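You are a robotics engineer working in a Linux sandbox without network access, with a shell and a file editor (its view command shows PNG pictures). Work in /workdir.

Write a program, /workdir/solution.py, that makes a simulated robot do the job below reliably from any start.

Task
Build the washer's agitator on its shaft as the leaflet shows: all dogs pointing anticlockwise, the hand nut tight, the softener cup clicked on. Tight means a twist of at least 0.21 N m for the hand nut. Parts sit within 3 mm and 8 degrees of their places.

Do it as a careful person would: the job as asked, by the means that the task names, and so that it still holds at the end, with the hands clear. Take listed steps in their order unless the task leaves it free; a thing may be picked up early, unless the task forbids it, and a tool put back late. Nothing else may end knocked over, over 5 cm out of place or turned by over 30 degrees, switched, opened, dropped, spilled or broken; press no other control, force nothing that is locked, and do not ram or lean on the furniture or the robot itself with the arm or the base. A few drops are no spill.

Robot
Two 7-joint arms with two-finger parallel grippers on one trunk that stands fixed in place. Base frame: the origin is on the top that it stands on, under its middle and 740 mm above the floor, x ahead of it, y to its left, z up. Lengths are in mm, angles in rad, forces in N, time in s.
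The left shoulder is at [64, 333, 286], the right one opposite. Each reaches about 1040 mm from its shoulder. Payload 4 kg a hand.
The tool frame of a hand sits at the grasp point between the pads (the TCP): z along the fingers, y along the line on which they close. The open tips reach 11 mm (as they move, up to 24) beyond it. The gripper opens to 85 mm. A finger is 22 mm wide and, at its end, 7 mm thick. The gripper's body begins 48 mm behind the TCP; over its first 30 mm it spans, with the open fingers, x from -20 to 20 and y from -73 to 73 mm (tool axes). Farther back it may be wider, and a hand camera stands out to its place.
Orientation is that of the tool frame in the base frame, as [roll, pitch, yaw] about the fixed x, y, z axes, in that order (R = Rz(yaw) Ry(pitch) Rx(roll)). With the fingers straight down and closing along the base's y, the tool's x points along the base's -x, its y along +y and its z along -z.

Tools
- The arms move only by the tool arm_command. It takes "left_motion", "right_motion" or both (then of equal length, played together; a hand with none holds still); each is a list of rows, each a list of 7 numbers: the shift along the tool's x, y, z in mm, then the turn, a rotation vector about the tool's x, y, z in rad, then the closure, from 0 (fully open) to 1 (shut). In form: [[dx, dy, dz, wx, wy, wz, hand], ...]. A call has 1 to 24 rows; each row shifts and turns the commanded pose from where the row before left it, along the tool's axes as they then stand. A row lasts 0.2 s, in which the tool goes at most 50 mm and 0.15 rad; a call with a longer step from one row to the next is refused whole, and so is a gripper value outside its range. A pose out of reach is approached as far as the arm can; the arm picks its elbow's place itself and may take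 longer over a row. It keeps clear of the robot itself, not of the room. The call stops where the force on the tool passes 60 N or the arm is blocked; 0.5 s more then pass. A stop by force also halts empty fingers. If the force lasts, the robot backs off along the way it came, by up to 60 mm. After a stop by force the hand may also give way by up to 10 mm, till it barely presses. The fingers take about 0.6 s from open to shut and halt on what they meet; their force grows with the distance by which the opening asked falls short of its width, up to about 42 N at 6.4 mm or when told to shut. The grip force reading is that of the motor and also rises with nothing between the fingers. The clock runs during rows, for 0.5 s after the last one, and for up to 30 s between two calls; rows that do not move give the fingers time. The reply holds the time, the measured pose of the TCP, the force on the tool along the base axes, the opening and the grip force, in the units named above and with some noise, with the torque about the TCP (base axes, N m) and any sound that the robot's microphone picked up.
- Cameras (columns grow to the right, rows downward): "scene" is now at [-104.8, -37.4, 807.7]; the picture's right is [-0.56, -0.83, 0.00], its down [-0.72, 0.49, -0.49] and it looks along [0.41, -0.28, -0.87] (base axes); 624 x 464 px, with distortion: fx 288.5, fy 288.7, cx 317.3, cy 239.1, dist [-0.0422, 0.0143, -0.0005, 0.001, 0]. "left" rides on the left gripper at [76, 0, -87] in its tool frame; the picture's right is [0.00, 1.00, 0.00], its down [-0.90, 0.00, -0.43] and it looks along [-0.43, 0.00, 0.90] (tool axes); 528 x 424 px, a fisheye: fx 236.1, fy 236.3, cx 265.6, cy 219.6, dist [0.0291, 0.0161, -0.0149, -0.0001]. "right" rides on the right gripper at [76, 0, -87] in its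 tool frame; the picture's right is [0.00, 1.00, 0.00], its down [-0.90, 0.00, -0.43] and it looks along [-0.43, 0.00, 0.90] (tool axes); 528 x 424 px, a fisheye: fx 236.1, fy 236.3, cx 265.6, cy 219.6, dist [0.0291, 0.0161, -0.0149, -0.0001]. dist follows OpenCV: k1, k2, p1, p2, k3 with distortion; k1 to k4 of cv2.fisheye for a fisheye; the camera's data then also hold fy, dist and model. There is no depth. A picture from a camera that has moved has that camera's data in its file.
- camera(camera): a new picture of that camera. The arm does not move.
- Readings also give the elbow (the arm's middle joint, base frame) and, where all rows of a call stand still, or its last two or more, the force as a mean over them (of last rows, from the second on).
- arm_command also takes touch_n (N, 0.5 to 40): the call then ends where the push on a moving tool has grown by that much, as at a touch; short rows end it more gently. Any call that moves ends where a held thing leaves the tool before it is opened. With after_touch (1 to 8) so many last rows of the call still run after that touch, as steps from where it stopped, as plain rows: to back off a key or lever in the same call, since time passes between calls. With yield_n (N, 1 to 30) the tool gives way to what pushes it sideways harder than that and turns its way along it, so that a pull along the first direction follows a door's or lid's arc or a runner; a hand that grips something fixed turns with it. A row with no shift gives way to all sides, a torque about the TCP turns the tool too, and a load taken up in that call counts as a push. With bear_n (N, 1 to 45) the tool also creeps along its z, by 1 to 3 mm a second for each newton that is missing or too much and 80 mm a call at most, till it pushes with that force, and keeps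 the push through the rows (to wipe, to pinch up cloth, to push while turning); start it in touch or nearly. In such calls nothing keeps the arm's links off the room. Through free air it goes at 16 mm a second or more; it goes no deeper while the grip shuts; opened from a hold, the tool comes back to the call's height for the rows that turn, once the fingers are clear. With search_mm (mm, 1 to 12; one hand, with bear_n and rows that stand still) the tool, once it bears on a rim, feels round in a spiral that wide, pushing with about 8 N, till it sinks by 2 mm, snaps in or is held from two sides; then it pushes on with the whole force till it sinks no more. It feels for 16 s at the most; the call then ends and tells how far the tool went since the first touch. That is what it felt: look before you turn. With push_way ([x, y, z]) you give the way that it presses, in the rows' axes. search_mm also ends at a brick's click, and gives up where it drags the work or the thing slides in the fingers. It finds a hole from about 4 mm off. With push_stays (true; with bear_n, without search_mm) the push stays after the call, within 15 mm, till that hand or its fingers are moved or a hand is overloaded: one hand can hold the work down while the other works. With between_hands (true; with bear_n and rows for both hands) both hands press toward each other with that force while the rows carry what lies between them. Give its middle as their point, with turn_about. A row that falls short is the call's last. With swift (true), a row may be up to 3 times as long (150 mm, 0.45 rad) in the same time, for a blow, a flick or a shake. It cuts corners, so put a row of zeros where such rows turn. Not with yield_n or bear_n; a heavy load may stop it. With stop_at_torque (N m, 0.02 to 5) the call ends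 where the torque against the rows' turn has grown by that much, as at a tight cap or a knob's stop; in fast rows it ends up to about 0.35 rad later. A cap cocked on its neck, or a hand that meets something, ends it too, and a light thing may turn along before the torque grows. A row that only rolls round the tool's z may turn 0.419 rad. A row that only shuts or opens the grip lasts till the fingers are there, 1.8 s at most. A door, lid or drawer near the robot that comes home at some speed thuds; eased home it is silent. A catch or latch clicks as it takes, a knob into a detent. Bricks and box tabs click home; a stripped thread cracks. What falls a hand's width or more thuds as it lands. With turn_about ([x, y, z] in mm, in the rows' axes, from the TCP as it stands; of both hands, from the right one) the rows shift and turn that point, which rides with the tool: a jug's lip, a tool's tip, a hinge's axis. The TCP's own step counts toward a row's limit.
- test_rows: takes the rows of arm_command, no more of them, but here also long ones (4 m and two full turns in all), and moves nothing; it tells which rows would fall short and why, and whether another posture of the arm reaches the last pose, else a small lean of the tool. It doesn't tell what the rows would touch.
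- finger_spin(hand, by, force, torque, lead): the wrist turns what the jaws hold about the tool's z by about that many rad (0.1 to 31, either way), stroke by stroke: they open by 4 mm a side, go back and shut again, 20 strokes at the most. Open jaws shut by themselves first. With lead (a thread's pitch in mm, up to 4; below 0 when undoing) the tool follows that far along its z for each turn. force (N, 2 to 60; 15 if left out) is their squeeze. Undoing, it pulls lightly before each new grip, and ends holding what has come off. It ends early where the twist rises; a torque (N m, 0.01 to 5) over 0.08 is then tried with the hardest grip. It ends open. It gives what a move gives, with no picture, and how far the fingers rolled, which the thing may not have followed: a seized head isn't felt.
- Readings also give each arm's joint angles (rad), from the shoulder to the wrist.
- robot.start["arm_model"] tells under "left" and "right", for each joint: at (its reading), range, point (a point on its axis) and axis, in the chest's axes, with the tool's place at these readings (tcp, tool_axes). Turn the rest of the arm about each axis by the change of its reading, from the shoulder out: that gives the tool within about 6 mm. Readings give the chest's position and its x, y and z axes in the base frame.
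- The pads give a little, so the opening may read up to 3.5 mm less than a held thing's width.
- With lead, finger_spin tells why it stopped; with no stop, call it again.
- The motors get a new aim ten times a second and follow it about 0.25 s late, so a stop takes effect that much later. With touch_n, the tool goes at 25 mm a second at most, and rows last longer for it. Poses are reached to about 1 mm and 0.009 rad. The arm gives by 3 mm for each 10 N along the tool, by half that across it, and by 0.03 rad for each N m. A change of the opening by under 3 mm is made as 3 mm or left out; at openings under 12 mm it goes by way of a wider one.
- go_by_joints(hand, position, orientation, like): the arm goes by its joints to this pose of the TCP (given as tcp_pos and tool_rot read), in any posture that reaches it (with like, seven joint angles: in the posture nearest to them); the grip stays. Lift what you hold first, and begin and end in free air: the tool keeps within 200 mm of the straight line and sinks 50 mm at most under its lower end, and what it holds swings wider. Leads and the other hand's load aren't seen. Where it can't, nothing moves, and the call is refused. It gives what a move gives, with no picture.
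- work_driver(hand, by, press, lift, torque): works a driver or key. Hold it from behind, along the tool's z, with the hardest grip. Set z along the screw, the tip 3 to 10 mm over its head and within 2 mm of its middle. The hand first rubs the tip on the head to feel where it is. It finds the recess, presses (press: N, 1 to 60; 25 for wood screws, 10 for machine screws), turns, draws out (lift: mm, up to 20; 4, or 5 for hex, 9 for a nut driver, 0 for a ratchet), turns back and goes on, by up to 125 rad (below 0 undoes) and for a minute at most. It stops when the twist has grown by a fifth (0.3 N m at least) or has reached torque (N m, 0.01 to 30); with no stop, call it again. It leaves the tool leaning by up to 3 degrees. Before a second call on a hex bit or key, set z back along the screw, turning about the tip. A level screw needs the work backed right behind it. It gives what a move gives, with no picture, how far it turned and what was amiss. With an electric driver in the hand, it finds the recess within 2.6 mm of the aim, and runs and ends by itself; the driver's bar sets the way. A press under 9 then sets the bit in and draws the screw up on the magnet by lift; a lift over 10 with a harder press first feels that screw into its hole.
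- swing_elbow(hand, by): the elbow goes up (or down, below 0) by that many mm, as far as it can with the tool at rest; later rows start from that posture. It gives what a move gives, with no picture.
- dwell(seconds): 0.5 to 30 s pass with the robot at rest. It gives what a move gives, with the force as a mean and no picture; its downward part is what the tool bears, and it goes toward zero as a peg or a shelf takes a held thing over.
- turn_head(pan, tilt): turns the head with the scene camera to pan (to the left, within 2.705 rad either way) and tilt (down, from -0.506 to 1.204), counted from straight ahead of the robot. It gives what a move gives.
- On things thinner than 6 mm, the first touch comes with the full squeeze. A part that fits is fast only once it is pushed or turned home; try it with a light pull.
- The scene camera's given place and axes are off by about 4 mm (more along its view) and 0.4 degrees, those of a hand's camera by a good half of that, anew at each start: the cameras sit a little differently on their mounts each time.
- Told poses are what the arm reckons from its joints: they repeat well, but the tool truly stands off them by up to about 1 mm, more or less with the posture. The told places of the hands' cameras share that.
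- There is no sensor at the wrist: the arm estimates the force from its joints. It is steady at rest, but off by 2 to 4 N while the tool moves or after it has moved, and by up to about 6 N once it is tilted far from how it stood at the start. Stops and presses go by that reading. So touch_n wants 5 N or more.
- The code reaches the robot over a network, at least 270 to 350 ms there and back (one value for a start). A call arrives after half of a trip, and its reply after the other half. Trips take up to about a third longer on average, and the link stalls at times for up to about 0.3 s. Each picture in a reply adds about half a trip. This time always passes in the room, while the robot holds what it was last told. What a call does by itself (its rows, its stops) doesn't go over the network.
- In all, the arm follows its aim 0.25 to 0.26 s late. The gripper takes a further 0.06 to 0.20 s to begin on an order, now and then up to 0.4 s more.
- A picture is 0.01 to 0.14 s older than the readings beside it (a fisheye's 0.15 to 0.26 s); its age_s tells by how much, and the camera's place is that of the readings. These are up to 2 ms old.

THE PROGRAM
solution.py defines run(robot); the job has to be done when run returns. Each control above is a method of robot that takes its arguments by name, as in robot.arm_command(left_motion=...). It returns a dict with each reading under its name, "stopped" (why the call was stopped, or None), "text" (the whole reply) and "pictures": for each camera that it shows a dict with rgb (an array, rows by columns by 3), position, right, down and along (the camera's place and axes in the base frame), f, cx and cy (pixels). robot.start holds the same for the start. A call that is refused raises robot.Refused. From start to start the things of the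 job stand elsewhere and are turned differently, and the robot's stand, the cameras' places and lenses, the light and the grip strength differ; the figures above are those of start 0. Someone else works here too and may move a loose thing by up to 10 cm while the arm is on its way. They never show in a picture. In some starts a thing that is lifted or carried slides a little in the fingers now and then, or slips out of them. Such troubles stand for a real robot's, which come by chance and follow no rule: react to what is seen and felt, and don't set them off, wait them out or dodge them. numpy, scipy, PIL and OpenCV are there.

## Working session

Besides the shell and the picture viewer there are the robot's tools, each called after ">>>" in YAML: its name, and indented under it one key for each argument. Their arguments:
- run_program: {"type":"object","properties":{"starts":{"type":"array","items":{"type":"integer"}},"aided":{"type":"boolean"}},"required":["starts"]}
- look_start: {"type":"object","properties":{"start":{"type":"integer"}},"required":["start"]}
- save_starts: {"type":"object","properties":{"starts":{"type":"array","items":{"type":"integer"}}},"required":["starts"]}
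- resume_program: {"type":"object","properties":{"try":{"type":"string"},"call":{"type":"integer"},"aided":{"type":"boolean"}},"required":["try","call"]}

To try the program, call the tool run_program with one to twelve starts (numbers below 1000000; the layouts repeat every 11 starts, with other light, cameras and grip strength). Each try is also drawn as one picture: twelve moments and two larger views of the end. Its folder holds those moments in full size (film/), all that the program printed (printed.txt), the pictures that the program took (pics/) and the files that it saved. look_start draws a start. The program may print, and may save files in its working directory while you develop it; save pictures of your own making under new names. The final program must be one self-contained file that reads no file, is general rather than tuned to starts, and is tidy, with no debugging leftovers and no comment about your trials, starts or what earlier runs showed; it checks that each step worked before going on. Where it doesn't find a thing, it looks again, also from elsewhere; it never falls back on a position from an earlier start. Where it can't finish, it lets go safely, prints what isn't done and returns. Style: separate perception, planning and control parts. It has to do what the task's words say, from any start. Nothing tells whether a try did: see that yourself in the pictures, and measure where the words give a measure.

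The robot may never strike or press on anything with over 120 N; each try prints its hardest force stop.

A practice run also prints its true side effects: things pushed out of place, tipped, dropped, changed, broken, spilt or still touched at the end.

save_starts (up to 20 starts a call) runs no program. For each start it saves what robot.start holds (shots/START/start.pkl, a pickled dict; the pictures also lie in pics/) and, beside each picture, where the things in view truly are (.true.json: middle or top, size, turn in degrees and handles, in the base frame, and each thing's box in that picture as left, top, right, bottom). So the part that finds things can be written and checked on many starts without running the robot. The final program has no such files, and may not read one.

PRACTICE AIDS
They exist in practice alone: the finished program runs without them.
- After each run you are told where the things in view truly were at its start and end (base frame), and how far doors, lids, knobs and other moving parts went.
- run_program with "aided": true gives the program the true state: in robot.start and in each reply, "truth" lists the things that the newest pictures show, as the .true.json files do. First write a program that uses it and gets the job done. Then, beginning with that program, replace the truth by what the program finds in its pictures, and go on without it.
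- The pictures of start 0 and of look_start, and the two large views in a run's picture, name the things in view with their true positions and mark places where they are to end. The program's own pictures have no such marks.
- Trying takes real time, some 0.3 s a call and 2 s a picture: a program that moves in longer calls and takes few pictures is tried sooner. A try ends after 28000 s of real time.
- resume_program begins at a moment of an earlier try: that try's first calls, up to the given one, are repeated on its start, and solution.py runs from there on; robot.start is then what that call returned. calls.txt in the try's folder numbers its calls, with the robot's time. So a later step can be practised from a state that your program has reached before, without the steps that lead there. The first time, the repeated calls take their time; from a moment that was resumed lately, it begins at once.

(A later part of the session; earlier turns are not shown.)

```bash
cd /workdir; grep -v '^    ' runs/052_start91/trace.txt | cut -c1-220 | head -150
```

```text
plate [ 198.  -250.8]
calibration [-0.19 -0.43 -5.6 ] [ 199.92 -249.96] 0.02 0.88
map [('drive cam', [375.0, -29.0], 0.85), ('thrust ring', [411.0, -283.0], 0.92), ('auger', [143.0, -9.0], 0.91), ('dog', [420.0, 94.0], 0.88), ('hand nut', [390.0, -169.0], 1.0), ('softener cup', [6.0, 138.0], 0.87), ('
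approach vaned base right [ 165.1 -662.8  174.3] -75 0 43 0.0 True
grip vaned base [2.500e-01 9.000e-02 1.738e+02] -110.0 0.95 moved [0.04 0.04]
carry [209, 209, 209, 209, 209, 209, 209, 209, 209, 209, 209, 209, 209, 209, 209, 209, 209, 209, 209, 209, 209, 209, 209, 209, 209, 209, 209, 420, 420, 420, 420, 420, 420, 420, 420, 420, 420, 420, 420, 420, 420, 420, 429
recheck None
lowered vaned base [-0.1 -0.8  0. ] 12.0 True
confirm vaned base 1 (array([-0.5, -0.5,  0.7]), -0.3, 0.88, -180)
approach thrust ring right [ 410.5 -283.4   21.8] 15 0 57 0.1 True
grip thrust ring [ 0.22  0.39 22.1 ] 15.1 0.94 moved [ 0.07 -0.23]
carry [57, 57, 57, 57, 57, 60, 92, 121, 121, 214, 268, 268, 268, 268, 268]
recheck None
lowered thrust ring [-0.2 -0.1 74.9] 163.9 True
confirm thrust ring 1 (array([-0.4, -0.5,  0.4]), 0.0, 0.98, 15)
approach auger right [186.5 -21.  100.4] 75 0 4.5 0.1 True
grip auger [ -0.65 -44.63  99.83] 74.9 0.75 moved [ 0.12 -0.25]
carry [231, 231, 135, 135, 135, 135, 135, 135, 137, 137, 137, 137, 172, 187, 187, 199, 199, 212, 292, 346, 346, 346, 346, 346, 346]
recheck None
DROPPED auger [ 0.1 -0.4  0. ] 239 [('spiral auger', [221.0, -272.0, 207.0], [123.0, 291.0])]
SETBACK dev drop
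confirm auger 1 None
confirm auger 1 None
confirm auger 1 None
confirm auger 1 None
examined auger [201.0, -249.0, 0.0] 4 (array([ 221.1, -272.3,  207. ]), array([-0.58, -0.  ,  0.81]), np.float64(0.87), [206])
approach auger right [ 204.5 -319.   252.4] -45 0 4.5 41.9 False
close-up [(array([ 221.1, -272. ,  207.6]), array([-0.59, -0.  ,  0.81]), np.float64(0.86))] [(257, [-0.6, -0.0, 0.8])]
set down [202.  52.  97.] [-36, 0]
carry [346, 349, 349, 350, 350, 350, 346, 345, 340, 335, 326, 324, 315, 308, 297, 243, 237, 165, 156, 156, 156, 156, 156, 156, 156, 156, 156, 156, 156]
lean at 260.0
examined auger [170.0, 20.0, 47.0] 3 (array([167.4,  23.9,  47. ]), array([-0., -0.,  1.]), np.float64(0.96), [321])
approach auger right [124.2  35.5 100.4] 75 0 4.5 0.1 True
grip auger [-0.57 44.84 99.67] -71.7 0.87 moved [-0.03 -0.49]
carry [135, 135, 135, 135, 135, 135, 135, 135, 137, 137, 137, 172, 187, 199, 292, 346, 346, 346, 346, 346, 346]
recheck None
lowered auger [ 0.8  0.2 -0.1] 96.9 True
confirm auger 1 (array([0.6, 0.8, 0.5]), 0.0, 0.96, 100)
approach drive cam right [376.8 -30.5  37.7] 45 0 24 0.0 True
grip drive cam [-0.12  0.29 37.9 ] -24.6 0.86 moved [0.11 0.02]
carry [73, 73, 73, 73, 73, 73, 73, 73, 73, 73, 73, 110, 220, 244, 284, 284, 284, 284, 284, 284]
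recheck None
lowered drive cam [ 0.4 -0.3 -0.2] 176.8 True
confirm drive cam 1 (array([ 0.1, -0.7,  0.2]), -1.0, 0.89, 90)
approach dog right [415.   88.3  34.5] 52 0 13 0.0 True
grip dog [ 0.05  0.12 35.  ] 91.2 0.73 moved [-0.21 -0.39]
carry [70, 70, 70, 70, 70, 70, 70, 70, 70, 70, 70, 70, 70, 70, 70, 70, 102, 102, 126, 126, 126, 134, 172, 173, 175, 231, 249, 249, 281, 281, 281]
recheck None
DROPPED dog [-0.9  0.3  0. ] 220 [('agitator dog', [211.0, -276.0, 193.0], [178.0, 209.0]), ('agitator dog', [341.0, 123.0, 9.0], [0.0, 18.0]), ('agitator dog', [249.0, -42.0, 9.0], [0.0, 18.0]), ('agitator dog', [392.0,
SETBACK dev drop
confirm dog 1 None
confirm dog 1 None
confirm dog 1 None
examined dog [199.0, -281.0, 0.0] 4 (array([ 211.4, -277.3,  194.9]), array([-0.86, -0.48, -0.17]), np.float64(0.77), [114])
approach dog right [ 210.2 -275.4  212.1] -60 20 20 117.8 False
close-up [(array([ 211.4, -277.1,  194.5]), array([-0.81, -0.54, -0.23]), np.float64(0.87))] [(173, [-0.8, -0.5, -0.2]), (122, [0.9, -0.4, 0.2])]
SETBACK the fingers did not close on the dog
examined dog [247.0, -41.0, 9.0] 3 (array([249.2, -42.5,   9. ]), array([0., 0., 1.]), np.float64(0.86), [172])
approach dog right [250.4 -49.6  34.5] 99 0 13 0.8 True
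grip dog [-0.09  0.09 34.7 ] 89.6 0.8 moved [ 0.04 -0.36]
carry [70, 70, 70, 70, 70, 70, 70, 102, 126, 126, 126, 169, 173, 175, 231, 249, 257, 281, 281, 281]
recheck None
lowered dog [ 0.7  0.3 18.5] 201.5 False
recheck None
lowered dog [ 0.7  0.2 17.8] 200.8 False
lowered dog [-0.4  1.  17.4] 200.4 False
lowered dog [-0.2 -1.6 16.4] 199.4 False
lowered dog [ 1.5  1.3 16.4] 199.4 False
lowered dog [-1.2  0.4 15.6] 198.6 False
lowered dog [ 0.6 -0.4 15.5] 198.5 False
recheck None
lowered dog [-0.7  1.4 15.5] 198.5 False
lowered dog [-0.8 -1.9 14.7] 197.7 False
lowered dog [ 1.8  1.8 16.1] 199.1 False
lowered dog [-2.2  0.1 15.2] 198.2 False
lowered dog [ 1.3 -1.7 15. ] 198.0 False
lowered dog [ 0.2  2.  15.7] 198.7 False
recheck None
lowered dog [-1.9 -1.6 14.5] 197.5 False
lowered dog [ 1.9 -0.2 14.7] 197.7 False
lowered dog [-0.8  1.5 14.1] 197.1 False
lowered dog [ 0.4 -2.8 12.2] 195.2 False
lowered dog [ 2.3  2.3 11.9] 194.9 False
lowered dog [-1.5  0.4 11.4] 194.4 False
recheck None
SETBACK the dog would not go on
set down [214. -46.  35.] [0, 0]
carry [281, 281, 281, 281, 281, 281, 281, 281, 281, 281, 271, 249, 241, 231, 173, 126, 70, 70, 70, 70]
examined dog [392.0, 185.0, 9.0] 3 (array([392.6, 184.8,   9. ]), array([0., 0., 1.]), np.float64(0.72), [137])
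approach dog right [392.5 192.1  34.5] 91 0 13 0.6 True
grip dog [-0.05  0.24 34.8 ] -90.1 0.91 moved [ 0.32 -0.44]
carry [70, 70, 70, 70, 70, 70, 70, 70, 70, 70, 70, 70, 70, 70, 70, 70, 102, 102, 134, 174, 174, 198, 206, 206, 217, 217, 217, 217, 241, 241, 249, 270, 270]
recheck None
lowered dog [ 0.6  0.6 14.2] 197.2 False
recheck None
lowered dog [ 0.1  0.2 -0.2] 182.8 True
confirm dog 1 (array([ 0.3,  0.1, -1.1]), 0.3, 1.0, 90)
examined dog [341.0, 123.0, 9.0] 3 (array([341.7, 123.2,   9. ]), array([0., 0., 1.]), np.float64(0.92), [178])
approach dog right [348.7 125.2  34.5] 16 0 13 0.7 True
grip dog [-3.00e-02  1.80e-01  3.42e+01] -89.9 0.91 moved [-0.6  -0.41]
carry [69, 69, 69, 69, 69, 69, 69, 69, 69, 69, 69, 69, 69, 69, 69, 106, 174, 216, 240, 241, 280, 280, 280, 280, 280]
recheck None
lowered dog [ 0.2  0.1 -0.2] 182.8 True
confirm dog 1 (array([ 0.6,  0. , -0.5]), 1.4, 1.0, -180)
examined dog [211.0, -277.0, 194.0] 4 (array([ 212.6, -277.8,  194.2]), array([-0.79, -0.53, -0.31]), np.float64(0.82), [147])
approach dog right [ 212.7 -278.6  211.4] -60 30 22 118.9 False
close-up [(array([ 212.6, -277.7,  194.2]), array([-0.79, -0.53, -0.3 ]), np.float64(0.83))] [(171, [-0.8, -0.5, -0.3]), (109, [0.9, -0.3, 0.3])]
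set down [290.   1.  30.] [30, 0]
carry [270, 270, 270, 267, 240, 232, 224, 200, 90, 65, 65, 65, 65, 65, 65, 65, 65, 65, 65, 65, 65, 65, 65, 65, 65, 65]
examined dog [210.0, -40.0, 9.0] 3 (array([208.7, -41.6,   9. ]), array([-0., -0.,  1.]), np.float64(0.89), [180])
approach dog right [214.  -46.5  34.5] 137 0 13 1.3 True
grip dog [ 0.11  0.19 34.6 ] 90.7 0.77 moved [ 0.12 -0.48]
carry [70, 70, 70, 70, 70, 70, 70, 70, 70, 70, 70, 70, 70, 70, 70, 102, 126, 126, 175, 230, 249, 249, 281, 281, 281]
recheck None
lowered dog [ 0.5  0.2 -1.7] 181.3 True
confirm dog 1 None
confirm dog 1 None
confirm dog 1 None
confirm dog 1 None
SETBACK the dog is not seen in its seat
confirm dog 1 None
confirm dog 1 None
confirm dog 1 None
examined dog [200.0, -250.0, 0.0] 4 None
examined dog [282.0, -143.0, 9.0] 3 (array([ 273.5, -134.3,   21. ]), array([-0.,  0., -1.]), np.float64(0.76), [161])
approach dog right [ 284.1 -128.8   37.1] 27 30 13 84.5 False
close-up [(array([ 273.4, -134.4,   21. ]), array([-0.,  0., -1.]), np.float64(0.86))] [(227, [-0.0, 0.0, -1.0])]
set down [289. -43.  25.] [-67, 83]
carry [62, 63, 63, 64, 65, 65, 66, 67, 67, 68, 68, 69, 69, 69, 70, 70, 71, 71, 71, 71, 71]
lean at 140.0
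examined dog [270.0, -40.0, 17.0] 3 (array([261.2, -52.4,  10. ]), array([ 0.93,  0.11, -0.34]), np.float64(0.98), [146])
approach dog right [257.  -63.9  25. ] 69 0 18 69.4 False
close-up [(array([261.3, -52.4,   9.9]), array([ 0.94,  0.09, -0.32]), np.float64(0.8))] [(148, [0.9, 0.1, -0.3]), (126, [-0.9, 0.4, 0.0])]
SETBACK the fingers met something on the way to the dog
examined dog [261.0, -52.0, 10.0] 3 (array([261.3, -52.8,  10.6]), array([ 0.92,  0.12, -0.37]), np.float64(0.84), [107])
approach dog right [259.8 -56.8  29.5] 68 0 18 70.2 False
close-up [(array([260.7, -52.7,   9.2]), array([ 0.99,  0.1 , -0.1 ]), np.float64(0.75))] [(131, [1.0, 0.1, -0.1]), (116, [-0.9, 0.4, 0.0])]
set down [229.   3.  27.] [20, 0]
carry [64, 64, 64, 64, 63, 63, 63, 62, 62, 62]
SETBACK the part slipped out of the fingers
examined dog [266.0, -62.0, 0.0] 3 (array([263.8, -62.5,   8.2]), array([0.97, 0.25, 0.04]), np.float64(0.65), [94])
approach dog right [258.1 -73.2  26.6] 62 0 18 72.6 False
close-up [(array([263.9, -62.6,   8.4]), array([0.96, 0.27, 0.04]), np.float64(0.82))] [(149, [1.0, 0.3, 0.0]), (114, [-1.0, 0.2, -0.0])]
set down [170. -41.  27.] [30, 0]
carry [62, 63, 63, 63, 63, 62, 62, 62]
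examined dog [328.0, -19.0, 9.0] 3 (array([325.9, -18.3,  15.7]), array([-0.06, -0.04,  1.  ]), np.float64(0.86), [139])
approach dog right [327.2 -25.5  31.4] 100 0 13 41.9 False
close-up [(array([325.9, -18.2,  15.7]), array([-0.07, -0.05,  1.  ]), np.float64(0.75))] [(158, [-0.1, -0.1, 1.0])]
SETBACK the fingers met something on the way to the dog
examined dog [304.0, -58.0, 9.0] 3 (array([303.4, -55. ,  15.6]), array([-0.08, -0.05,  1.  ]), np.float64(0.81), [125])
```

```bash
cd /workdir; cat src/3_perception.py
```

```text
# ======================================================================================================
# Perception
# ======================================================================================================

TABLE_AREA = (-30, 560, -900, 600)     # x and y limits of the search for parts
MAP_STEP = 2.5
EDGE_CONTRAST = 5.0


class Lens:
    """A fisheye camera's pose and its mapping of points to pixels."""

    def __init__(self, picture, pose):
        self.picture, self.pose = picture, pose
        self.eye = pose[:3, 3]

    def project(self, points):
        picture = self.picture
        x, y, z = np.moveaxis((points - self.eye) @ self.pose[:3, :3], -1, 0)
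        off_axis = np.maximum(np.hypot(x, y), 1e-9)
        angle = np.arctan2(off_axis, z)
        k, a2 = picture["dist"], np.minimum(angle, 1.2) ** 2
        scale = angle * (1 + a2 * (k[0] + a2 * (k[1] + a2 * (k[2] + a2 * k[3])))) / off_axis
        return np.stack([picture["cx"] + picture["f"] * x * scale, picture["cy"] + picture["fy"] * y * scale], -1)

    def remounted(self, change):
        return Lens(self.picture, self.pose @ pose_of(change[:3], change[3:6]))


def sample(image, pixels):
    pixels = pixels.astype(np.float32)
    return cv2.remap(image, pixels[..., 0], pixels[..., 1], cv2.INTER_LINEAR)


def table_grid(z, step=MAP_STEP):
    x, y = np.meshgrid(np.arange(*TABLE_AREA[:2], step), np.arange(*TABLE_AREA[2:], step))
    return np.stack([x, y, np.full_like(x, z)], -1).astype(np.float32)


class View:
    """One picture, with the lens that took it and the pixels in which the hand is not in the way."""

    def __init__(self, picture, tool, mount, width, gains=None):
        self.lens, self.tool = Lens(picture, tool @ mount), tool
        raw = np.asarray(picture["rgb"], np.float32)
        self.free = np.zeros(raw.shape[:2], np.uint8)
        self.free[4:-4, 4:-4] = 1
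        rows, columns = np.indices(self.free.shape)
        self.free[np.hypot(columns - picture["cx"], rows - picture["cy"]) > 1.1 * picture["f"]] = 0
        self.free &= 1 - self.covered([apply(tool, block) for block in hand_blocks(width)], 2)
        self.gains = gains
        if gains is None:
            grey = self.table_colour(raw)
            self.gains = grey.mean() / grey
        self.rgb = raw * self.gains.astype(np.float32)

    def covered(self, blocks, margin=0):
        """Mask of the pixels that show any of the convex blocks."""
        mask = np.zeros_like(self.free)
        shares = np.linspace(0, 1, 13)[:, None, None]
        for corners in blocks:
            points = (corners + shares * (np.roll(corners, len(corners) // 2, axis=0) - corners)).reshape(-1, 3)
            points = points[(points - self.lens.eye) @ self.lens.pose[:3, 2] > 0]
            if len(points):
                cv2.fillConvexPoly(mask, cv2.convexHull(self.lens.project(points).round().astype(np.int32)), 1)
        return cv2.dilate(mask, np.ones((2 * margin + 1,) * 2, np.uint8))

    def table_colour(self, rgb):
        """The commonest near-grey colour where the table top lies."""
        grid = table_grid(0, 10.0)
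        pixels = self.lens.project(grid[(grid[..., 0] > -100) & (grid[..., 0] < 380)])[None]
        colours = np.log(sample(rgb, pixels)[sample(self.free, pixels) > 0] + 4)
        grey = np.full(3, np.median(colours[:, 1]))
        for window in (0.2, 0.12, 0.07, 0.05):
            off = colours - grey
            near = (np.abs(off[:, ::2] - off[:, 1:2]).max(1) < window) & (np.abs(off[:, 1]) < 0.2 + 2 * window)
            if near.sum() > 20:
                grey = np.median(colours[near], 0)
        return np.exp(grey)

    def colour_maps(self):
        """How much each pixel looks like each colour, from 0 to 1."""
        logs = np.log((cv2.GaussianBlur(self.rgb, (0, 0), 0.7) + 4) / self.table_colour(self.rgb))
        light = logs[..., 1].astype(np.float32)
        red, blue = logs[..., 0] - light, logs[..., 2] - light
        warmth = red - blue
        level = np.clip(light * 80 + 128, 0, 255).astype(np.uint8)
        around = (cv2.medianBlur(level, 2 * int(30 * 240 / max(self.lens.eye[2], 150)) + 11) - 128.0) / 80

        def rise(value, start, end):
            return np.clip((value - start) / (end - start), 0, 1).astype(np.float32)

        plain = rise(np.abs(warmth - 0.05), 0.33, 0.2) * rise(np.abs(red + blue), 0.45, 0.3)
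        plate = rise(warmth, -0.12, -0.26)
        return {"orange": rise(warmth, 0.2, 0.5) * rise(red, 0.13, 0.28),
                "green": rise(-red - blue, 0.25, 0.55) * rise(red, -0.05, -0.2),
                "blue": rise(warmth, -0.3, -0.55),
                "plate": plate,
                "tan": rise(warmth, 0.08, 0.2) * rise(light, 0.0, 0.18) * rise(red, 0.3, 0.2),
                "white": plain * rise(light, 0.02, 0.25),
                "dark": plain * rise(light - np.minimum(around, 0.1), -0.08, -0.35),
                "top": np.maximum(rise(np.abs(warmth), 0.2, 0.12) * rise(np.abs(light + 0.15), 0.6, 0.4), plate)}


class Trace:
    """The edges of a shape that a view can see at a pose: their pixels and outward normals."""

    def __init__(self, view, shape, pose, lens=None, blockers=()):
        lens = lens or view.lens
        seen = shape.seen_from(apply(inverse(pose), lens.eye))
        for solid, place in blockers:
            to_solid = inverse(place)
            seen = seen[~solid.crossed(apply(to_solid, lens.eye), apply(to_solid @ pose, shape.points[seen]))[1]]
        self.possible = max(len(seen), 1)
        if len(seen):
            seen = seen[sample(view.free, lens.project(apply(pose, shape.points[seen]))[None])[0] > 0]
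        self.view, self.points, self.contrast = view, shape.points[seen], shape.contrast[seen]
        self.pixels = lens.project(apply(pose, self.points))
        along = lens.project(apply(pose, self.points + 0.2 * shape.tangents[seen])) - self.pixels
        outward = lens.project(apply(pose, self.points + 0.2 * shape.outward[seen])) - self.pixels
        self.along = along / np.maximum(np.linalg.norm(along, axis=1, keepdims=True), 1e-9)
        self.normals = self.along[:, ::-1] * (1, -1)
        self.normals *= np.sign((self.normals * outward).sum(1))[:, None]

    def __len__(self):
        return len(self.points)

    def steps(self, pixels, half=1.0):
        """The expected kind of contrast across each edge, at several pixels for each."""
        across = half * self.normals[:, None]
        change = sample(self.view.rgb, pixels - across) - sample(self.view.rgb, pixels + across)
        return np.einsum("nsk,nk->ns", change, self.contrast)

    def match(self, span):
        """Each edge's distance along its normal to the step in the picture; nan where there is none."""
        if not len(self):
            return np.zeros(0)
        offsets = np.arange(-span - 0.5, span + 0.51, 0.25)
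        line = self.pixels[:, None] + offsets[:, None] * self.normals[:, None]
        steps = sum(self.steps(line + k * self.along[:, None]) for k in (-0.8, 0, 0.8)) / 3
        steps = cv2.GaussianBlur(steps, (9, 1), 1.5, borderType=cv2.BORDER_REPLICATE)
        before, here, after = steps[:, :-2], steps[:, 1:-1], steps[:, 2:]
        peaks = (here >= before) & (here > after) & (here > EDGE_CONTRAST)
        best = np.argmax(peaks * here * np.exp(-0.5 * (offsets[1:-1] / span) ** 2), axis=1)
        pick = np.arange(len(best)), best
        fine = 0.125 * (after - before)[pick] / np.maximum((2 * here - before - after)[pick], 1e-6)
        return np.where(peaks[pick], offsets[best + 1] + fine, np.nan)

    def support(self, within=0.9):
        """The share of the edges that the picture shows where they should be."""
        return float((np.abs(self.match(2.0)) < within).sum() / max(len(self), 0.5 * self.possible))

    def evidence(self):
        """The count of the edges that are found, each less for being off, less those that are not."""
        offsets = np.nan_to_num(self.match(2.0), nan=2.0)
        return float((2 * np.exp(-(offsets / 0.8) ** 2) - 0.7).sum())


def align(layout, spreads, spans=(4, 2.5, 1.5), blockers=()):
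    """The parameters with which layout(parameters), a list of (view, lens, shape, pose), fits the pictures.

    spreads are the parameters' likely sizes; one of zero is held.
    """
    spreads = np.array(spreads, float)
    loose = np.flatnonzero(spreads)
    values = np.zeros(len(spreads))
    for span in spans:
        targets = []
        for view, lens, shape, pose in layout(values):
            trace = Trace(view, shape, pose, lens, blockers)
            offsets = trace.match(span)
            found = ~np.isnan(offsets)
            pixels = trace.pixels + offsets[:, None] * trace.normals
            targets.append((trace.points[found], pixels[found], trace.normals[found]))

        def misses(trial):
            return np.concatenate([((lens.project(apply(pose, points)) - pixels) * normals).sum(1)
                                   for (_, lens, _, pose), (points, pixels, normals) in zip(layout(trial), targets)])

        miss = misses(values)
        slopes = np.stack([(misses(values + 0.01 * spreads * (np.arange(len(values)) == i)) - miss) * 100
                           for i in loose], 1)
        so_far, step = values[loose] / spreads[loose], np.zeros(len(loose))
        for scale in np.geomspace(span / 2, max(0.3, span / 6), 6):
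            weighted = slopes.T / (1 + ((miss + slopes @ step) / scale) ** 2)
            step = np.linalg.solve(weighted @ slopes + np.eye(len(loose)), -weighted @ miss - so_far)
        values[loose] += step * spreads[loose]
    return values


def refine(views, shape, pose, spreads, spans=(3, 2, 1.5), blockers=()):
    """The pose near the given one that fits the views, and its mean support."""
    about = pose_of(pose[:3, 3])
    change = align(lambda values: [(view, view.lens, shape, nudged(pose, values, about)) for view in views],
                   spreads, spans, blockers)
    pose = nudged(pose, change, about)
    return pose, float(np.mean([Trace(view, shape, pose, blockers=blockers).support() for view in views]))


def scan(view, shape, poses, reach, blockers=()):
    """Tries each pose at level shifts up to reach; gives (score, pose) for each, the best first."""
    results = []
    for pose in poses:
        trace = Trace(view, shape, pose, blockers=blockers)
        if len(trace) < 8:
            continue
        places = apply(pose, trace.points)
        per_mm = np.stack([view.lens.project(places + axis) - trace.pixels for axis in np.eye(3)[:2]], 1)
        count = int(np.clip(reach * np.abs(per_mm).max((1, 2)).mean() / 1.3, 2, 14))
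        shifts = (np.indices((2 * count + 1,) * 2).reshape(2, -1).T - count) * reach / count
        steps = trace.steps(trace.pixels[:, None] + shifts @ per_mm, 1.5)
        scores = np.tanh(np.maximum(steps, -5) / 25).sum(0) / max(len(trace), 0.5 * trace.possible)
        results.append((float(scores.max()), shifted(pose, (*shifts[scores.argmax()], 0))))
    return sorted(results, key=lambda result: -result[0])


def on_table(pose):
    return upright(*pose[:2, 3], 0, yaw_of(pose))


def yaw_choices(part):
    return {0: [0.0], 4: np.arange(10) * TURN / 40, 1: np.arange(24) * TURN / 24}[part.symmetry]


def fit_standing(view, part, pose, spans=(3, 2, 1.5)):
    """The part upright on the table near a pose. Height and tilt are left a little loose, for the arm's own errors."""
    pose, support = refine([view], part.shape, pose, (4, 4, 1, 0.01, 0.01, 0.2 if part.symmetry else 0), spans)
    return Thing(part, on_table(pose), support)


def locate(view, part, middle, reach):
    """The part standing on the table with its middle within reach of the given place, or None."""
    poses = [upright(*middle[:2], 0, yaw) @ pose_of(-part.middle * (1, 1, 0)) for yaw in yaw_choices(part)]
    things = [fit_standing(view, part, pose) for _, pose in scan(view, part.shape, poses, reach)[:2]]
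    return max(things, key=lambda thing: thing.merit, default=None)


def spots(view, colour, ground, usable, spot, count):
    """Places on the table where a spot of the colour lies on bare top, the clearest first."""
    inner, outer, z = spot
    grid = table_grid(z, MAP_STEP * (2 if outer > 45 else 1))
    step = grid[0, 1, 0] - grid[0, 0, 0]
    pixels = view.lens.project(grid)
    sight = view.lens.eye - grid
    usable = sample(usable.astype(np.float32), pixels) * (sight[..., 2] > 0.55 * np.linalg.norm(sight, axis=-1))
    size = int((1.3 * outer + 18) / step)
    distance = np.hypot(*(np.indices((2 * size + 1,) * 2) - size)) * step
    inside = (distance >= inner) & (distance <= outer)
    outside = (distance > 1.15 * outer + 8) & (distance < size * step) | (distance < inner - 10)

    def mean(image, where):
        kernel = where.astype(np.float32) / where.sum()
        return cv2.filter2D(image * usable, -1, kernel) / np.maximum(cv2.filter2D(usable, -1, kernel), 0.6)

    colour = sample(colour, pixels)
    score = (mean(colour, inside) - mean(colour, outside)) * (mean(sample(ground, pixels), outside) > 0.25)
    found = []
    while len(found) < count and score.max() > 0.22:
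        row, column = np.unravel_index(score.argmax(), score.shape)
        found.append(grid[row, column].astype(float))
        cv2.circle(score, (int(column), int(row)), int(max(outer, 18) / step), 0, -1)
    return found


def colour_share(view, colour, thing):
    """How much of the colour the picture has just inside the thing's outline."""
    trace = Trace(view, thing.part.shape, thing.pose)
    inside = (trace.pixels - trace.normals)[trace.contrast @ thing.part.shape.contrast[0] > 0.9]
    return float(sample(colour, inside[None]).mean()) if len(inside) else 0.0


def find_parts(view, wanted, known_blocks):
    """The loose parts of the wanted kinds that the view shows; known_blocks are left out of the search."""
    maps = view.colour_maps()
    usable = view.free & (1 - view.covered(known_blocks, 1))
    found = []
    for part in sorted(set(wanted), key=lambda part: -part.height * part.radius):
        count, mine = wanted.count(part), []
        for middle in spots(view, maps[part.colour], maps["top"], usable, part.spot, count + 4):
            thing = locate(view, part, middle, 6 + 0.3 * part.height)
            if thing and thing.merit > part.least_merit and colour_share(view, maps[part.colour], thing) > 0.3:
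                mine.append(thing)
        for thing in sorted(mine, key=lambda thing: -thing.merit):
            if count and not any(thing.overlaps(other) for other in found):
                found.append(thing)
                usable = usable & (1 - view.covered(thing.blocks()))
                count -= 1
    return found


def find_plate(view):
    """The pose of the plate under the shaft and its support, or None."""
    maps = view.colour_maps()
    results = []
    for middle in spots(view, maps["plate"], maps["top"], view.free, (0, PLATE_HALF, PLATE_TOP), 2):
        poses = [upright(*middle[:2], 0, yaw) for yaw in np.arange(-45, 45, 3) * DEG]
        for _, pose in scan(view, PLATE, poses, 30)[:1]:
            pose, support = refine([view], PLATE, pose, (8, 8, 5, 0.007, 0.007, 0.05), spans=(8, 6, 4, 2))
            results.append((on_table(pose), support))
    return max(results, key=lambda result: result[1], default=None)


def calibrate(views, plate):
    """From views of the plate and down the shaft: the camera's error on its mount and the shaft's pose."""
    plate_about = pose_of(plate[:3, 3])

    def layout(values, with_shaft):
        place = nudged(plate, (*values[6:8], 0, 0, 0, values[8]), plate_about)
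        items = [(view, view.lens.remounted(values), PLATE, place) for view in views]
        return items + [(view, lens, SHAFT, shifted(place, (*values[9:11], 0))) for view, lens, _, _ in items
                        if with_shaft and apart(lens.pose, place) < 90]

    spreads = (3, 3, 4, 0.006, 0.006, 0.006, 5, 5, 0.02)
    rough = np.r_[align(lambda values: layout(values, False), spreads, (6, 4, 2.5)), 0, 0]
    values = rough + align(lambda values: layout(rough + values, True), (*spreads, 1.5, 1.5), (3, 2, 1.5))
    items = layout(values, True)
    support = np.median([Trace(view, shape, pose, lens).support() for view, lens, shape, pose in items])
    return pose_of(values[:3], values[3:6]), items[-1][3], float(support)


def fit_on_table(view, thing, reach):
    """A closer fit of a part that should stand near where it was seen, or None if it does not."""
    part = thing.part
    fits = [fit_standing(view, part, thing.pose, (4, 2.5, 1.5))]
    if fits[0].merit < 0.85:
        fits.append(locate(view, part, thing.middle, reach))
    best = max(filter(None, fits), key=lambda fit: fit.merit)
    return best if best.merit > 0.5 else None


def fit_in_hand(view, part, grip):
    """The grip of a held part that has plainly slid down or turned between the pads, or else None."""
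    held, shape = view.tool @ grip, part.key or part.shape
    spreads = 0.4, 0.4, 2, 0, 0, 0.4 if part.symmetry else 0
    fits = [refine([view], shape, held @ upright(0, 0, -drop, turn * DEG), spreads)
            for drop in range(0, 13, 3) for turn in ((0, -14, 14) if part.symmetry else (0,))]
    pose, support = max(fits, key=lambda fit: fit[1])
    turned = np.linalg.norm(turn_between(held, pose)) > (2 if part.key else 6) * DEG
    moved = turned or held[2, 3] - pose[2, 3] > 2.5
    if moved and support > (0.85 if part.key else max(0.45, Trace(view, shape, held).support() + 0.1)):
        return inverse(view.tool) @ pose
    return None


def fit_on_shaft(views, part, seats, mounted):
    """The part as it sits at one of its seats or has stuck above it, or None."""
    blockers = [(solid, thing.pose) for thing in mounted if thing.part is not AUGER
                for solid in thing.part.shape.solids]
    turns = np.arange(-45, 45, 10) * DEG if part.symmetry else [0]
    poses = [seat @ upright(0, 0, height, turn) for seat in seats for turn in turns
             for height in np.arange(0, part.entry - part.seat + 3, 3.0)]
    spreads = 0.7, 0.7, 2, 0, 0, 0.1 if part.symmetry else 0
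    shape = part.face or part.shape
    guesses = [*seats, *(pose for view in views for _, pose in scan(view, shape, poses, 1.0, blockers)[:3])]
    fits = [Thing(part, *refine(views, shape, pose, spreads, blockers=blockers)) for pose in guesses]
    colour = views[-1].colour_maps()[part.colour]
    fits = [fit for fit in fits if fit.merit > 0.55 and colour_share(views[-1], colour, fit) > 0.12]
    return max(fits, key=lambda fit: fit.merit - 0.002 * fit.pose[2, 3], default=None)


def colour_hearts(views, part, place, known):
    """The point near a place, if there is one, that has the part's colour in all views and is in no known thing."""
    step = max(4.0, part.radius / 5)
    across, heights = np.arange(-70, 71, step), np.arange(0, SHAFT_TOP, step)
    grid = np.stack(np.meshgrid(place[0] + across, place[1] + across, heights, indexing="ij"), -1)
    points = grid.reshape(len(across), -1, 3)
    colour = np.min([sample(view.colour_maps()[part.colour] * view.free, view.lens.project(points))
                     for view in views], 0).ravel()
    for thing in known:
        for solid in thing.part.bulk if thing.part.colour == part.colour else ():
            colour[solid.gaps(apply(inverse(thing.pose), points.reshape(-1, 3))) < 8] = 0
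    colour = ndimage.gaussian_filter(colour.reshape(grid.shape[:3]), 0.4 * part.radius / step, mode="constant")
    return [grid[np.unravel_index(colour.argmax(), colour.shape)]] if colour.max() > 0.04 else []


def meeting_point(eyes, points):
    """The point nearest to the lines from each eye through its point."""
    ways = [(point - eye) / np.linalg.norm(point - eye) for eye, point in zip(eyes, points)]
    across = [1.001 * np.eye(3) - np.outer(way, way) for way in ways]
    return np.linalg.solve(sum(across), sum(each @ point for each, point in zip(across, points)))


def sweep_attitudes(views, part, heart):
    """Poses of the part near a point, any way up, that agree with the views; the best first."""
    guesses = []
    for tip in np.arange(0, {DOG: 360, RING: 91}.get(part, 181), 30) * DEG:
        for yaw in np.arange(0, 360, 15) * DEG if part.symmetry or abs(math.sin(tip)) > 0.1 else [0]:
            pose = upright(*heart, yaw) @ pose_of(rotvec=(0, tip, 0)) @ pose_of(-part.middle)
            found = [(view.lens.eye, *best) for view in views
                     for best in scan(view, part.shape, [pose], 4 + 0.3 * part.radius)]
            if len(found) > 1:
                eyes, scores, poses = zip(*found)
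                middle = meeting_point(eyes, [apply(each, part.middle) for each in poses])
                guesses.append((sum(scores), shifted(pose, middle - heart)))
    return [pose for _, pose in sorted(guesses, key=lambda guess: -guess[0])]


def laid_flat(thing):
    """The nearest pose in which the thing would rest on the table or on the plate."""
    faces = thing.part.resting_faces @ thing.pose[:3, :3].T
    face = faces[faces[:, 2].argmin()]
    turn = np.cross(UP, face) / np.sinc(math.acos(min(-face[2], 1)) / math.pi)
    pose = nudged(thing.pose, (0, 0, 0, *turn), pose_of(thing.middle))
    bottom = Thing(thing.part, pose).bottom
    return raised(pose, PLATE_TOP * (bottom > PLATE_TOP / 2) - bottom)


def fit_in_views(views, part, pose, spreads):
    """The evidence for the best fit of the part near a pose, and that fit."""
    about = pose_of(apply(pose, part.middle))
    change = align(lambda values: [(view, view.lens, part.shape, nudged(pose, values, about)) for view in views],
                   spreads, (3, 2, 1.5))
    pose = nudged(pose, change, about)
    traces = [Trace(view, part.shape, pose) for view in views]
    return sum(trace.evidence() for trace in traces), Thing(part, pose, np.median([t.support() for t in traces]))


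def fit_leaning(views, part, pose):
    """As fit_in_views, at any tilt; a keyed part that nearly fits is also tried turned on its own axis."""
    spreads = 3, 3, 3, 0.2, 0.2, 0.2
    fits = [fit_in_views(views, part, pose, spreads)]
    if part.key and fits[0][1].merit > 0.4:
        fits += [fit_in_views(views, part, fits[0][1].pose @ upright(0, 0, 0, turn * DEG), spreads)
                 for turn in range(15, 90, 15)]
    return max(fits, key=lambda fit: fit[0])


def find_fallen(views, part, hearts, guesses=()):
    """Fits of the part near some points, any way up; the likeliest first. To rest flat is likelier than to lean."""
    fits = []
    for pose in [*guesses, *(pose for heart in hearts for pose in sweep_attitudes(views, part, heart)[:20])]:
        evidence, leaning = fit_leaning(views, part, pose)
        flat = Thing(part, laid_flat(leaning))
        if leaning.bottom > -2.5 and np.abs(np.vstack(flat.blocks()) - np.vstack(leaning.blocks())).max() > 4:
            fits.append((0.75 * evidence, leaning))
        evidence, flat = fit_in_views(views, part, flat.pose, (3, 3, 0.3, 0, 0, 0.2))
        fits.append((evidence, Thing(part, laid_flat(flat), flat.merit)))
    fits = [fit for fit in fits if fit[0] > 20 * len(views) and fit[1].merit > 0.55]
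    FITS[:] = sorted(fits, key=lambda fit: -fit[0])
    return [thing for _, thing in sorted(fits, key=lambda fit: -fit[0])]


FITS = []


class Bench:
    """What is known of the table: the shaft, the loose parts and the mounted ones."""

    def __init__(self):
        self.shaft = None
        self.loose, self.mounted = [], []
        self.places_seen = []

    @property
    def due(self):
        return list(LEAFLET_ORDER[len(self.mounted):])

    @property
    def missing(self):
        return [part for part in set(self.due) if len(self.known(part)) < self.due.count(part)]

    @property
    def table(self):
        """Points that are known to lie on the table."""
        return np.vstack([apply(self.shaft, PLATE.points), *self.places_seen])

    def at_shaft(self, place):
        return np.hypot(*(place[:2] - self.shaft[:2, 3])) < 60

    def pins(self):
        return [self.shaft @ upright(0, 0, 0, k * TURN / 4) @ pose_of((PIN_CIRCLE, 0, 0)) for k in range(4)]

    def free_pins(self):
        return [pin for pin in self.pins() if all(apart(pin, thing.pose) > 10 for thing in self.mounted)]

    def forget(self, thing):
        self.loose = [other for other in self.loose if other is not thing]

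    def standing_blocks(self):
        blocks = ROBOT_BLOCKS + EASEL_BLOCKS + [apply(self.shaft, cylinder(9, 0, SHAFT_TOP, 8).corners)]
        return blocks + [block for thing in self.mounted for block in thing.blocks()]

    def blocks(self, but=None):
        plate = apply(self.shaft, Prism(square(PLATE_HALF), 0, PLATE_TOP).corners)
        loose = [block for thing in self.loose if thing is not but for block in thing.blocks()]
        return self.standing_blocks() + [plate] + loose

    def in_sight(self, view, thing):
        """Whether nothing known stands between the camera and the thing's place."""
        trace = Trace(view, thing.part.shape, thing.pose)
        if len(trace) < 0.7 * trace.possible:
            return False
        hidden = view.covered([block for block in self.blocks(but=thing) if block[:, 2].max() > PLATE_TOP])
        return sample(hidden, trace.pixels[None]).mean() < 0.3

    def known(self, part):
        return [thing for thing in self.loose if thing.part is part]

    def colour_spots(self, view, part):
        """Places at which the view shows the part's colour on nothing that is known."""
        maps = view.colour_maps()
        blocks = self.standing_blocks() + [block for thing in self.loose for block in thing.blocks()]
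        found = spots(view, maps[part.colour], maps["top"], view.free & (1 - view.covered(blocks, 1)), part.spot, 6)
        table = cv2.convexHull(self.table[:, :2].astype(np.float32))
        return [place for place in found if cv2.pointPolygonTest(table, tuple(place[:2]), True) > -120][:2]

    def examine(self, views, part, place):
        """Puts what close views show of a part at a place instead of what was known; gives the part or None."""
        known = [thing for thing in self.known(part) if np.hypot(*(thing.middle - place)[:2]) < 20]
        if len(views) < 2:
            return known[0] if known else None
        self.loose = [thing for thing in self.loose if thing not in known]
        hearts = colour_hearts(views, part, place, self.loose + self.mounted)
        if self.at_shaft(place) and part is not DOG and not known:
            hearts += [self.shaft[:3, 3] + UP * z for z in part.middle[2] + np.arange(part.seat, part.entry + 10, 10)]
        fits = find_fallen(views, part, hearts, [thing.pose for thing in known]) if hearts else []
        taken = [thing.middle for thing in self.mounted if thing.part is part]
        thing = next((fit for fit in fits if all(np.linalg.norm(fit.middle - other) > 8 for other in taken)), None)
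        if thing:
            self.loose = [other for other in self.loose
                          if other.part.colour != part.colour or not other.overlaps(thing)] + [thing]
        return thing

    def confirm(self, view, thing, trusted):
        """A part that is seen near where it was and the same way up, or None. Only a trusted view corrects its pose."""
        self.forget(thing)
        for _, pose in scan(view, thing.part.shape, [thing.pose], 8):
            fit = fit_in_views([view], thing.part, pose, (3, 3, 0, 0, 0, 0.2))[1]
            note("confirmed?", fit.middle.round(1), round(fit.merit, 2), trusted)
            if fit.merit > thing.part.least_merit:
                self.loose.append(fit if trusted else thing)
                return self.loose[-1]
        return None

    def update(self, view):
        """Takes in the loose parts that the view shows and forgets those that have gone."""
        sightings = find_parts(view, self.due, self.standing_blocks())
        for thing in [thing for thing in self.loose if self.in_sight(view, thing)]:
            fit = fit_on_table(view, thing, 10)
            if fit is None:
                self.loose.remove(thing)
            elif fit.merit > thing.part.least_merit:
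                sightings.append(fit)
        for thing in sightings:
            thing.seen_from = float(np.linalg.norm(thing.middle - view.lens.eye))
            rivals = [other for other in self.loose if thing.overlaps(other)]
            if all(thing.credit > other.credit for other in rivals):
                self.loose = [other for other in self.loose if other not in rivals] + [thing]
                self.places_seen += [thing.middle] * (thing.merit > 0.8)
```

```bash
cd /workdir; cat dev/lib.py; cat tmp/t106.py; cat tmp/t105.py; cat dev/x_hang.py
```

```text
import glob, json, pickle, sys, time
for _f in sorted(glob.glob('/workdir/src/[0-9]*.py')): exec(compile(open(_f).read(),_f,'exec'))
def save(p,rgb): cv2.imwrite(p,np.ascontiguousarray(np.clip(rgb,0,255).astype(np.uint8)[:,:,::-1]))
def grid(ims,cols):
    ims=list(ims)
    while len(ims)%cols: ims.append(ims[0]*0)
    return np.vstack([np.hstack(ims[i:i+cols]) for i in range(0,len(ims),cols)])
def loadpic(png):
    p=json.load(open(png[:-4]+'.json')); p['rgb']=cv2.imread(png)[:,:,::-1].copy(); return p
MOUNT=pose_from_axes((76,0,-87),[(0,1,0),(-.9026,0,-.4305),(-.4305,0,.9026)])
def loadview(png,width=85,mount=np.zeros(6),gains=None):
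    p=loadpic(png); tool=None
    if p['model']=='fisheye': tool=pose_from_axes(p['position'],[p[a] for a in ('right','down','along')])@inverse(MOUNT)
    return View(p,mount,gains,tool,width)
ER=np.array([.99,.14,.9,.0034,.002,.004])
NAMES={'vaned base':BASE,'thrust ring':RING,'spiral auger':AUGER,'drive cam':CAM,'agitator dog':DOG,'dog retainer':RETAINER,'hand nut':NUT,'softener cup':CUP}
def truth(s):
    T={}
    for c in ('scene','left','right'):
        for t in json.load(open(f'/workdir/shots/{s%11}/pics/000_{c}.true.json'))['things']:
            if t['name'] in NAMES: T[(t['name'],tuple(t['centre']))]=t
    return list(T.values())
def draw(view,items,size=400,blockers=(),full=False):
    trs=[Trace(view,sh,p,blockers=blockers) for sh,p in items]
    allp=np.vstack([t.pixels for t in trs]+[np.zeros((0,2))])
    if full or not len(allp): c0=np.array(view.free.shape[::-1])/2; half=c0[0]
    else: c0=(allp.min(0)+allp.max(0))/2; half=max(15,np.abs(allp-c0).max()*1.25)
    k=size/2/half; M=np.array([[k,0,size/2-k*c0[0]],[0,k,size/2-k*c0[1]]])
    src=np.clip(view.rgb,0,255).astype(np.uint8); src[view.free==0]=(src[view.free==0]*.7+[30,0,30]).astype(np.uint8)
    im=cv2.warpAffine(src,M,(size,size),flags=cv2.INTER_CUBIC)
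    for t in trs:
        o=t.match(2.)
        for p,d in zip(t.pixels,o): cv2.circle(im,tuple((((p-c0)*k+size/2)*16).astype(int)),18,(0,255,0) if abs(d)<.9 else (255,0,0),-1,16,4)
    return im
def runviews(run,mount=np.zeros(6)):
    fs=[f for f in sorted(glob.glob(f'/workdir/runs/{run}/pics/*_right.png'),key=lambda f:int(f.split('/')[-1].split('_')[0])) if '/000_' not in f]
    return fs,loadview(fs[0]).gains
def looks(run):
    out=[]
    with open(f'/workdir/runs/{run}/looks.pkl','rb') as f:
        while True:
            try: out.append(pickle.load(f))
            except EOFError: break
    fs=[f for f in sorted(glob.glob(f'/workdir/runs/{run}/pics/*.png'),key=lambda f:int(f.split('/')[-1].split('_')[0])) if '/000_' not in f]
    for L,f in zip(out,fs[len(fs)-len(out):]): L['file']=f
    return out
def lookview(run,L,mount=None):
    p=loadpic(L['file'])
    return View(p,L['tool'],L['mount'] if mount is None else mount,L['width'],L['gains'])
def at(run,call): return lookview(run,[L for L in looks(run) if L['call']==call][0])
def startview(s,side):
    st=pickle.load(open(f'/workdir/shots/{s}/start.pkl','rb')); p=st['pictures'][side]
    told=pose_from_axes(p['position'],[p[a] for a in ('right','down','along')])
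    return View(p,told@inverse(MOUNT),MOUNT,85)
def truepose(q):
    part=NAMES[q['name']]; return upright(*q['centre'][:2],q['foot_top_z'][0],q['yaw']*DEG)@pose_of(-part.middle*(1,1,0))
def events(run,kinds):
    LL={L['call']:L for L in looks(run)}; last=None
    for l in open(f'/workdir/runs/{run}/trace.txt').read().split('\n'):
        if l.startswith('    look'): last=LL[int(l.split()[1])]
        if l.startswith(kinds): yield l,last
def shaft_of(run):
    import re
    l=[l for l in open(f'/workdir/runs/{run}/trace.txt') if l.startswith('calib')][0]; n=[float(x) for x in re.findall(r'-?\d+\.?\d*',l)]
    return upright(n[3],n[4],0,n[5]*DEG)
RUNS=lambda pat:[d.split('/')[-1] for d in sorted(glob.glob('/workdir/runs/'+pat))]
exec(open('/workdir/dev/lib.py').read())
import re
ims=[]
for run in ('052_start97','052_start100','052_start95'):
    L=open(f'/workdir/runs/{run}/trace.txt').read().split('\n')
    i=[k for k,l in enumerate(L) if l.startswith('examined auger')][0]; print(L[i])
    calls=[int(l.split()[1]) for l in L[:i] if l.startswith('    look')][-4:]; print(calls)
    for c in calls:
        v=at(run,c); p=v.lens.project(np.array([[200,-250,200.]]))[0]; k=1.5; M=np.array([[k,0,200-k*p[0]],[0,k,200-k*p[1]]])
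        ims.append(cv2.warpAffine(np.clip(v.rgb,0,255).astype(np.uint8),M,(400,400),flags=cv2.INTER_CUBIC))
save('/workdir/tmp/a.png',grid(ims,4))
exec(open('/workdir/dev/lib.py').read())
import re
st=pickle.load(open('/workdir/shots/0/start.pkl','rb')); LK={s:Linkage(st,s) for s in ('right','left')}
ims=[]
for run,part,n in (('051_start91',DOG,4),('051_start97',DOG,4),('051_start99',CAM,3)):
    sh=shaft_of(run); b=Bench(); b.shaft=sh; b.mounted=[Thing(p,raised(sh,p.seat)) for p in LEAFLET_ORDER[:n]]
    L=open(f'/workdir/runs/{run}/trace.txt').read().split('\n')
    i=[k for k,l in enumerate(L) if l.startswith('examined '+part.name) and ' 4 ' in l][0]
    calls=[int(l.split()[1]) for l in L[:i] if l.startswith('    look')][-4:]
    views=[at(run,c) for c in calls]; place=np.array([float(x) for x in re.search(r'\[(.*?)\]',L[i])[1].split(',')])
    t=b.examine(views,part,place); print(run,t and (t.middle.round(1),t.pose[2,:3].round(2),t.merit),[(round(e),f.middle.round(),round(f.merit,2)) for e,f in FITS[:2]])
    if t:
        t0=time.time(); g=next(plan_grasps(t,[Obstacle(x) for x in b.blocks(but=t)],LK,lambda g:True),None); print(g and (g.side,g.tool[:3,3].round(),g.pinch.width,g.opening,g.cost,lean_of(g.tool)/DEG),time.time()-t0)
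    for v in views:
        p=v.lens.project(np.array([[200,-250,200.]]))[0]; k=2.6; M=np.array([[k,0,200-k*p[0]],[0,k,200-k*p[1]]])
        ims.append(cv2.warpAffine(np.clip(v.rgb,0,255).astype(np.uint8),M,(400,400),flags=cv2.INTER_CUBIC))
save('/workdir/tmp/a.png',grid(ims,4))
_put_on = Job.put_on
DROPS = collections.Counter()
def put_on(job, seat, height):
    load, arm = job.load, job.builder
    part = load.part
    rng = np.random.default_rng(int(abs(job.robot.start['right_tcp_pos'][0]) * 10 + job.bench.shaft[0, 3] * 1000 + len(job.bench.mounted)))
    if part in WHICH and DROPS[len(job.bench.mounted)] == 0 and (part is not DOG or len(job.bench.mounted) in (4, 7)):
        DROPS[len(job.bench.mounted)] += 1
        off = rng.uniform(0, 3) * direction(rng.uniform(0, TURN))
        z = (rng.uniform(205, 235) if part in (RING, DOG) else rng.uniform(200, 246) if part in (AUGER, CUP) else rng.uniform(236, 246))
        arm.go(load.tool_for(shifted(seat, off + UP * (z - part.seat))), 15)
        arm.go(arm.aim @ pose_of(rotvec=(0, rng.uniform(-0.04, 0.04), 0)), 15)
        arm.set_opening(load.width + 8); load.width = 1000
        arm.rise_to(arm.aim[2, 3] + 40)
        arm.look()
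        note("DROPPED", part.name, off.round(1), round(z), [(q['name'], q['centre'], q.get('foot_top_z')) for q in LAST.get('truth', []) if q['name'].split()[-1] == part.name.split()[-1]])
        raise Setback("dev drop")
    _put_on(job, seat, height)
Job.put_on = put_on
WHICH = (AUGER, DOG, RETAINER, NUT, CUP)
```

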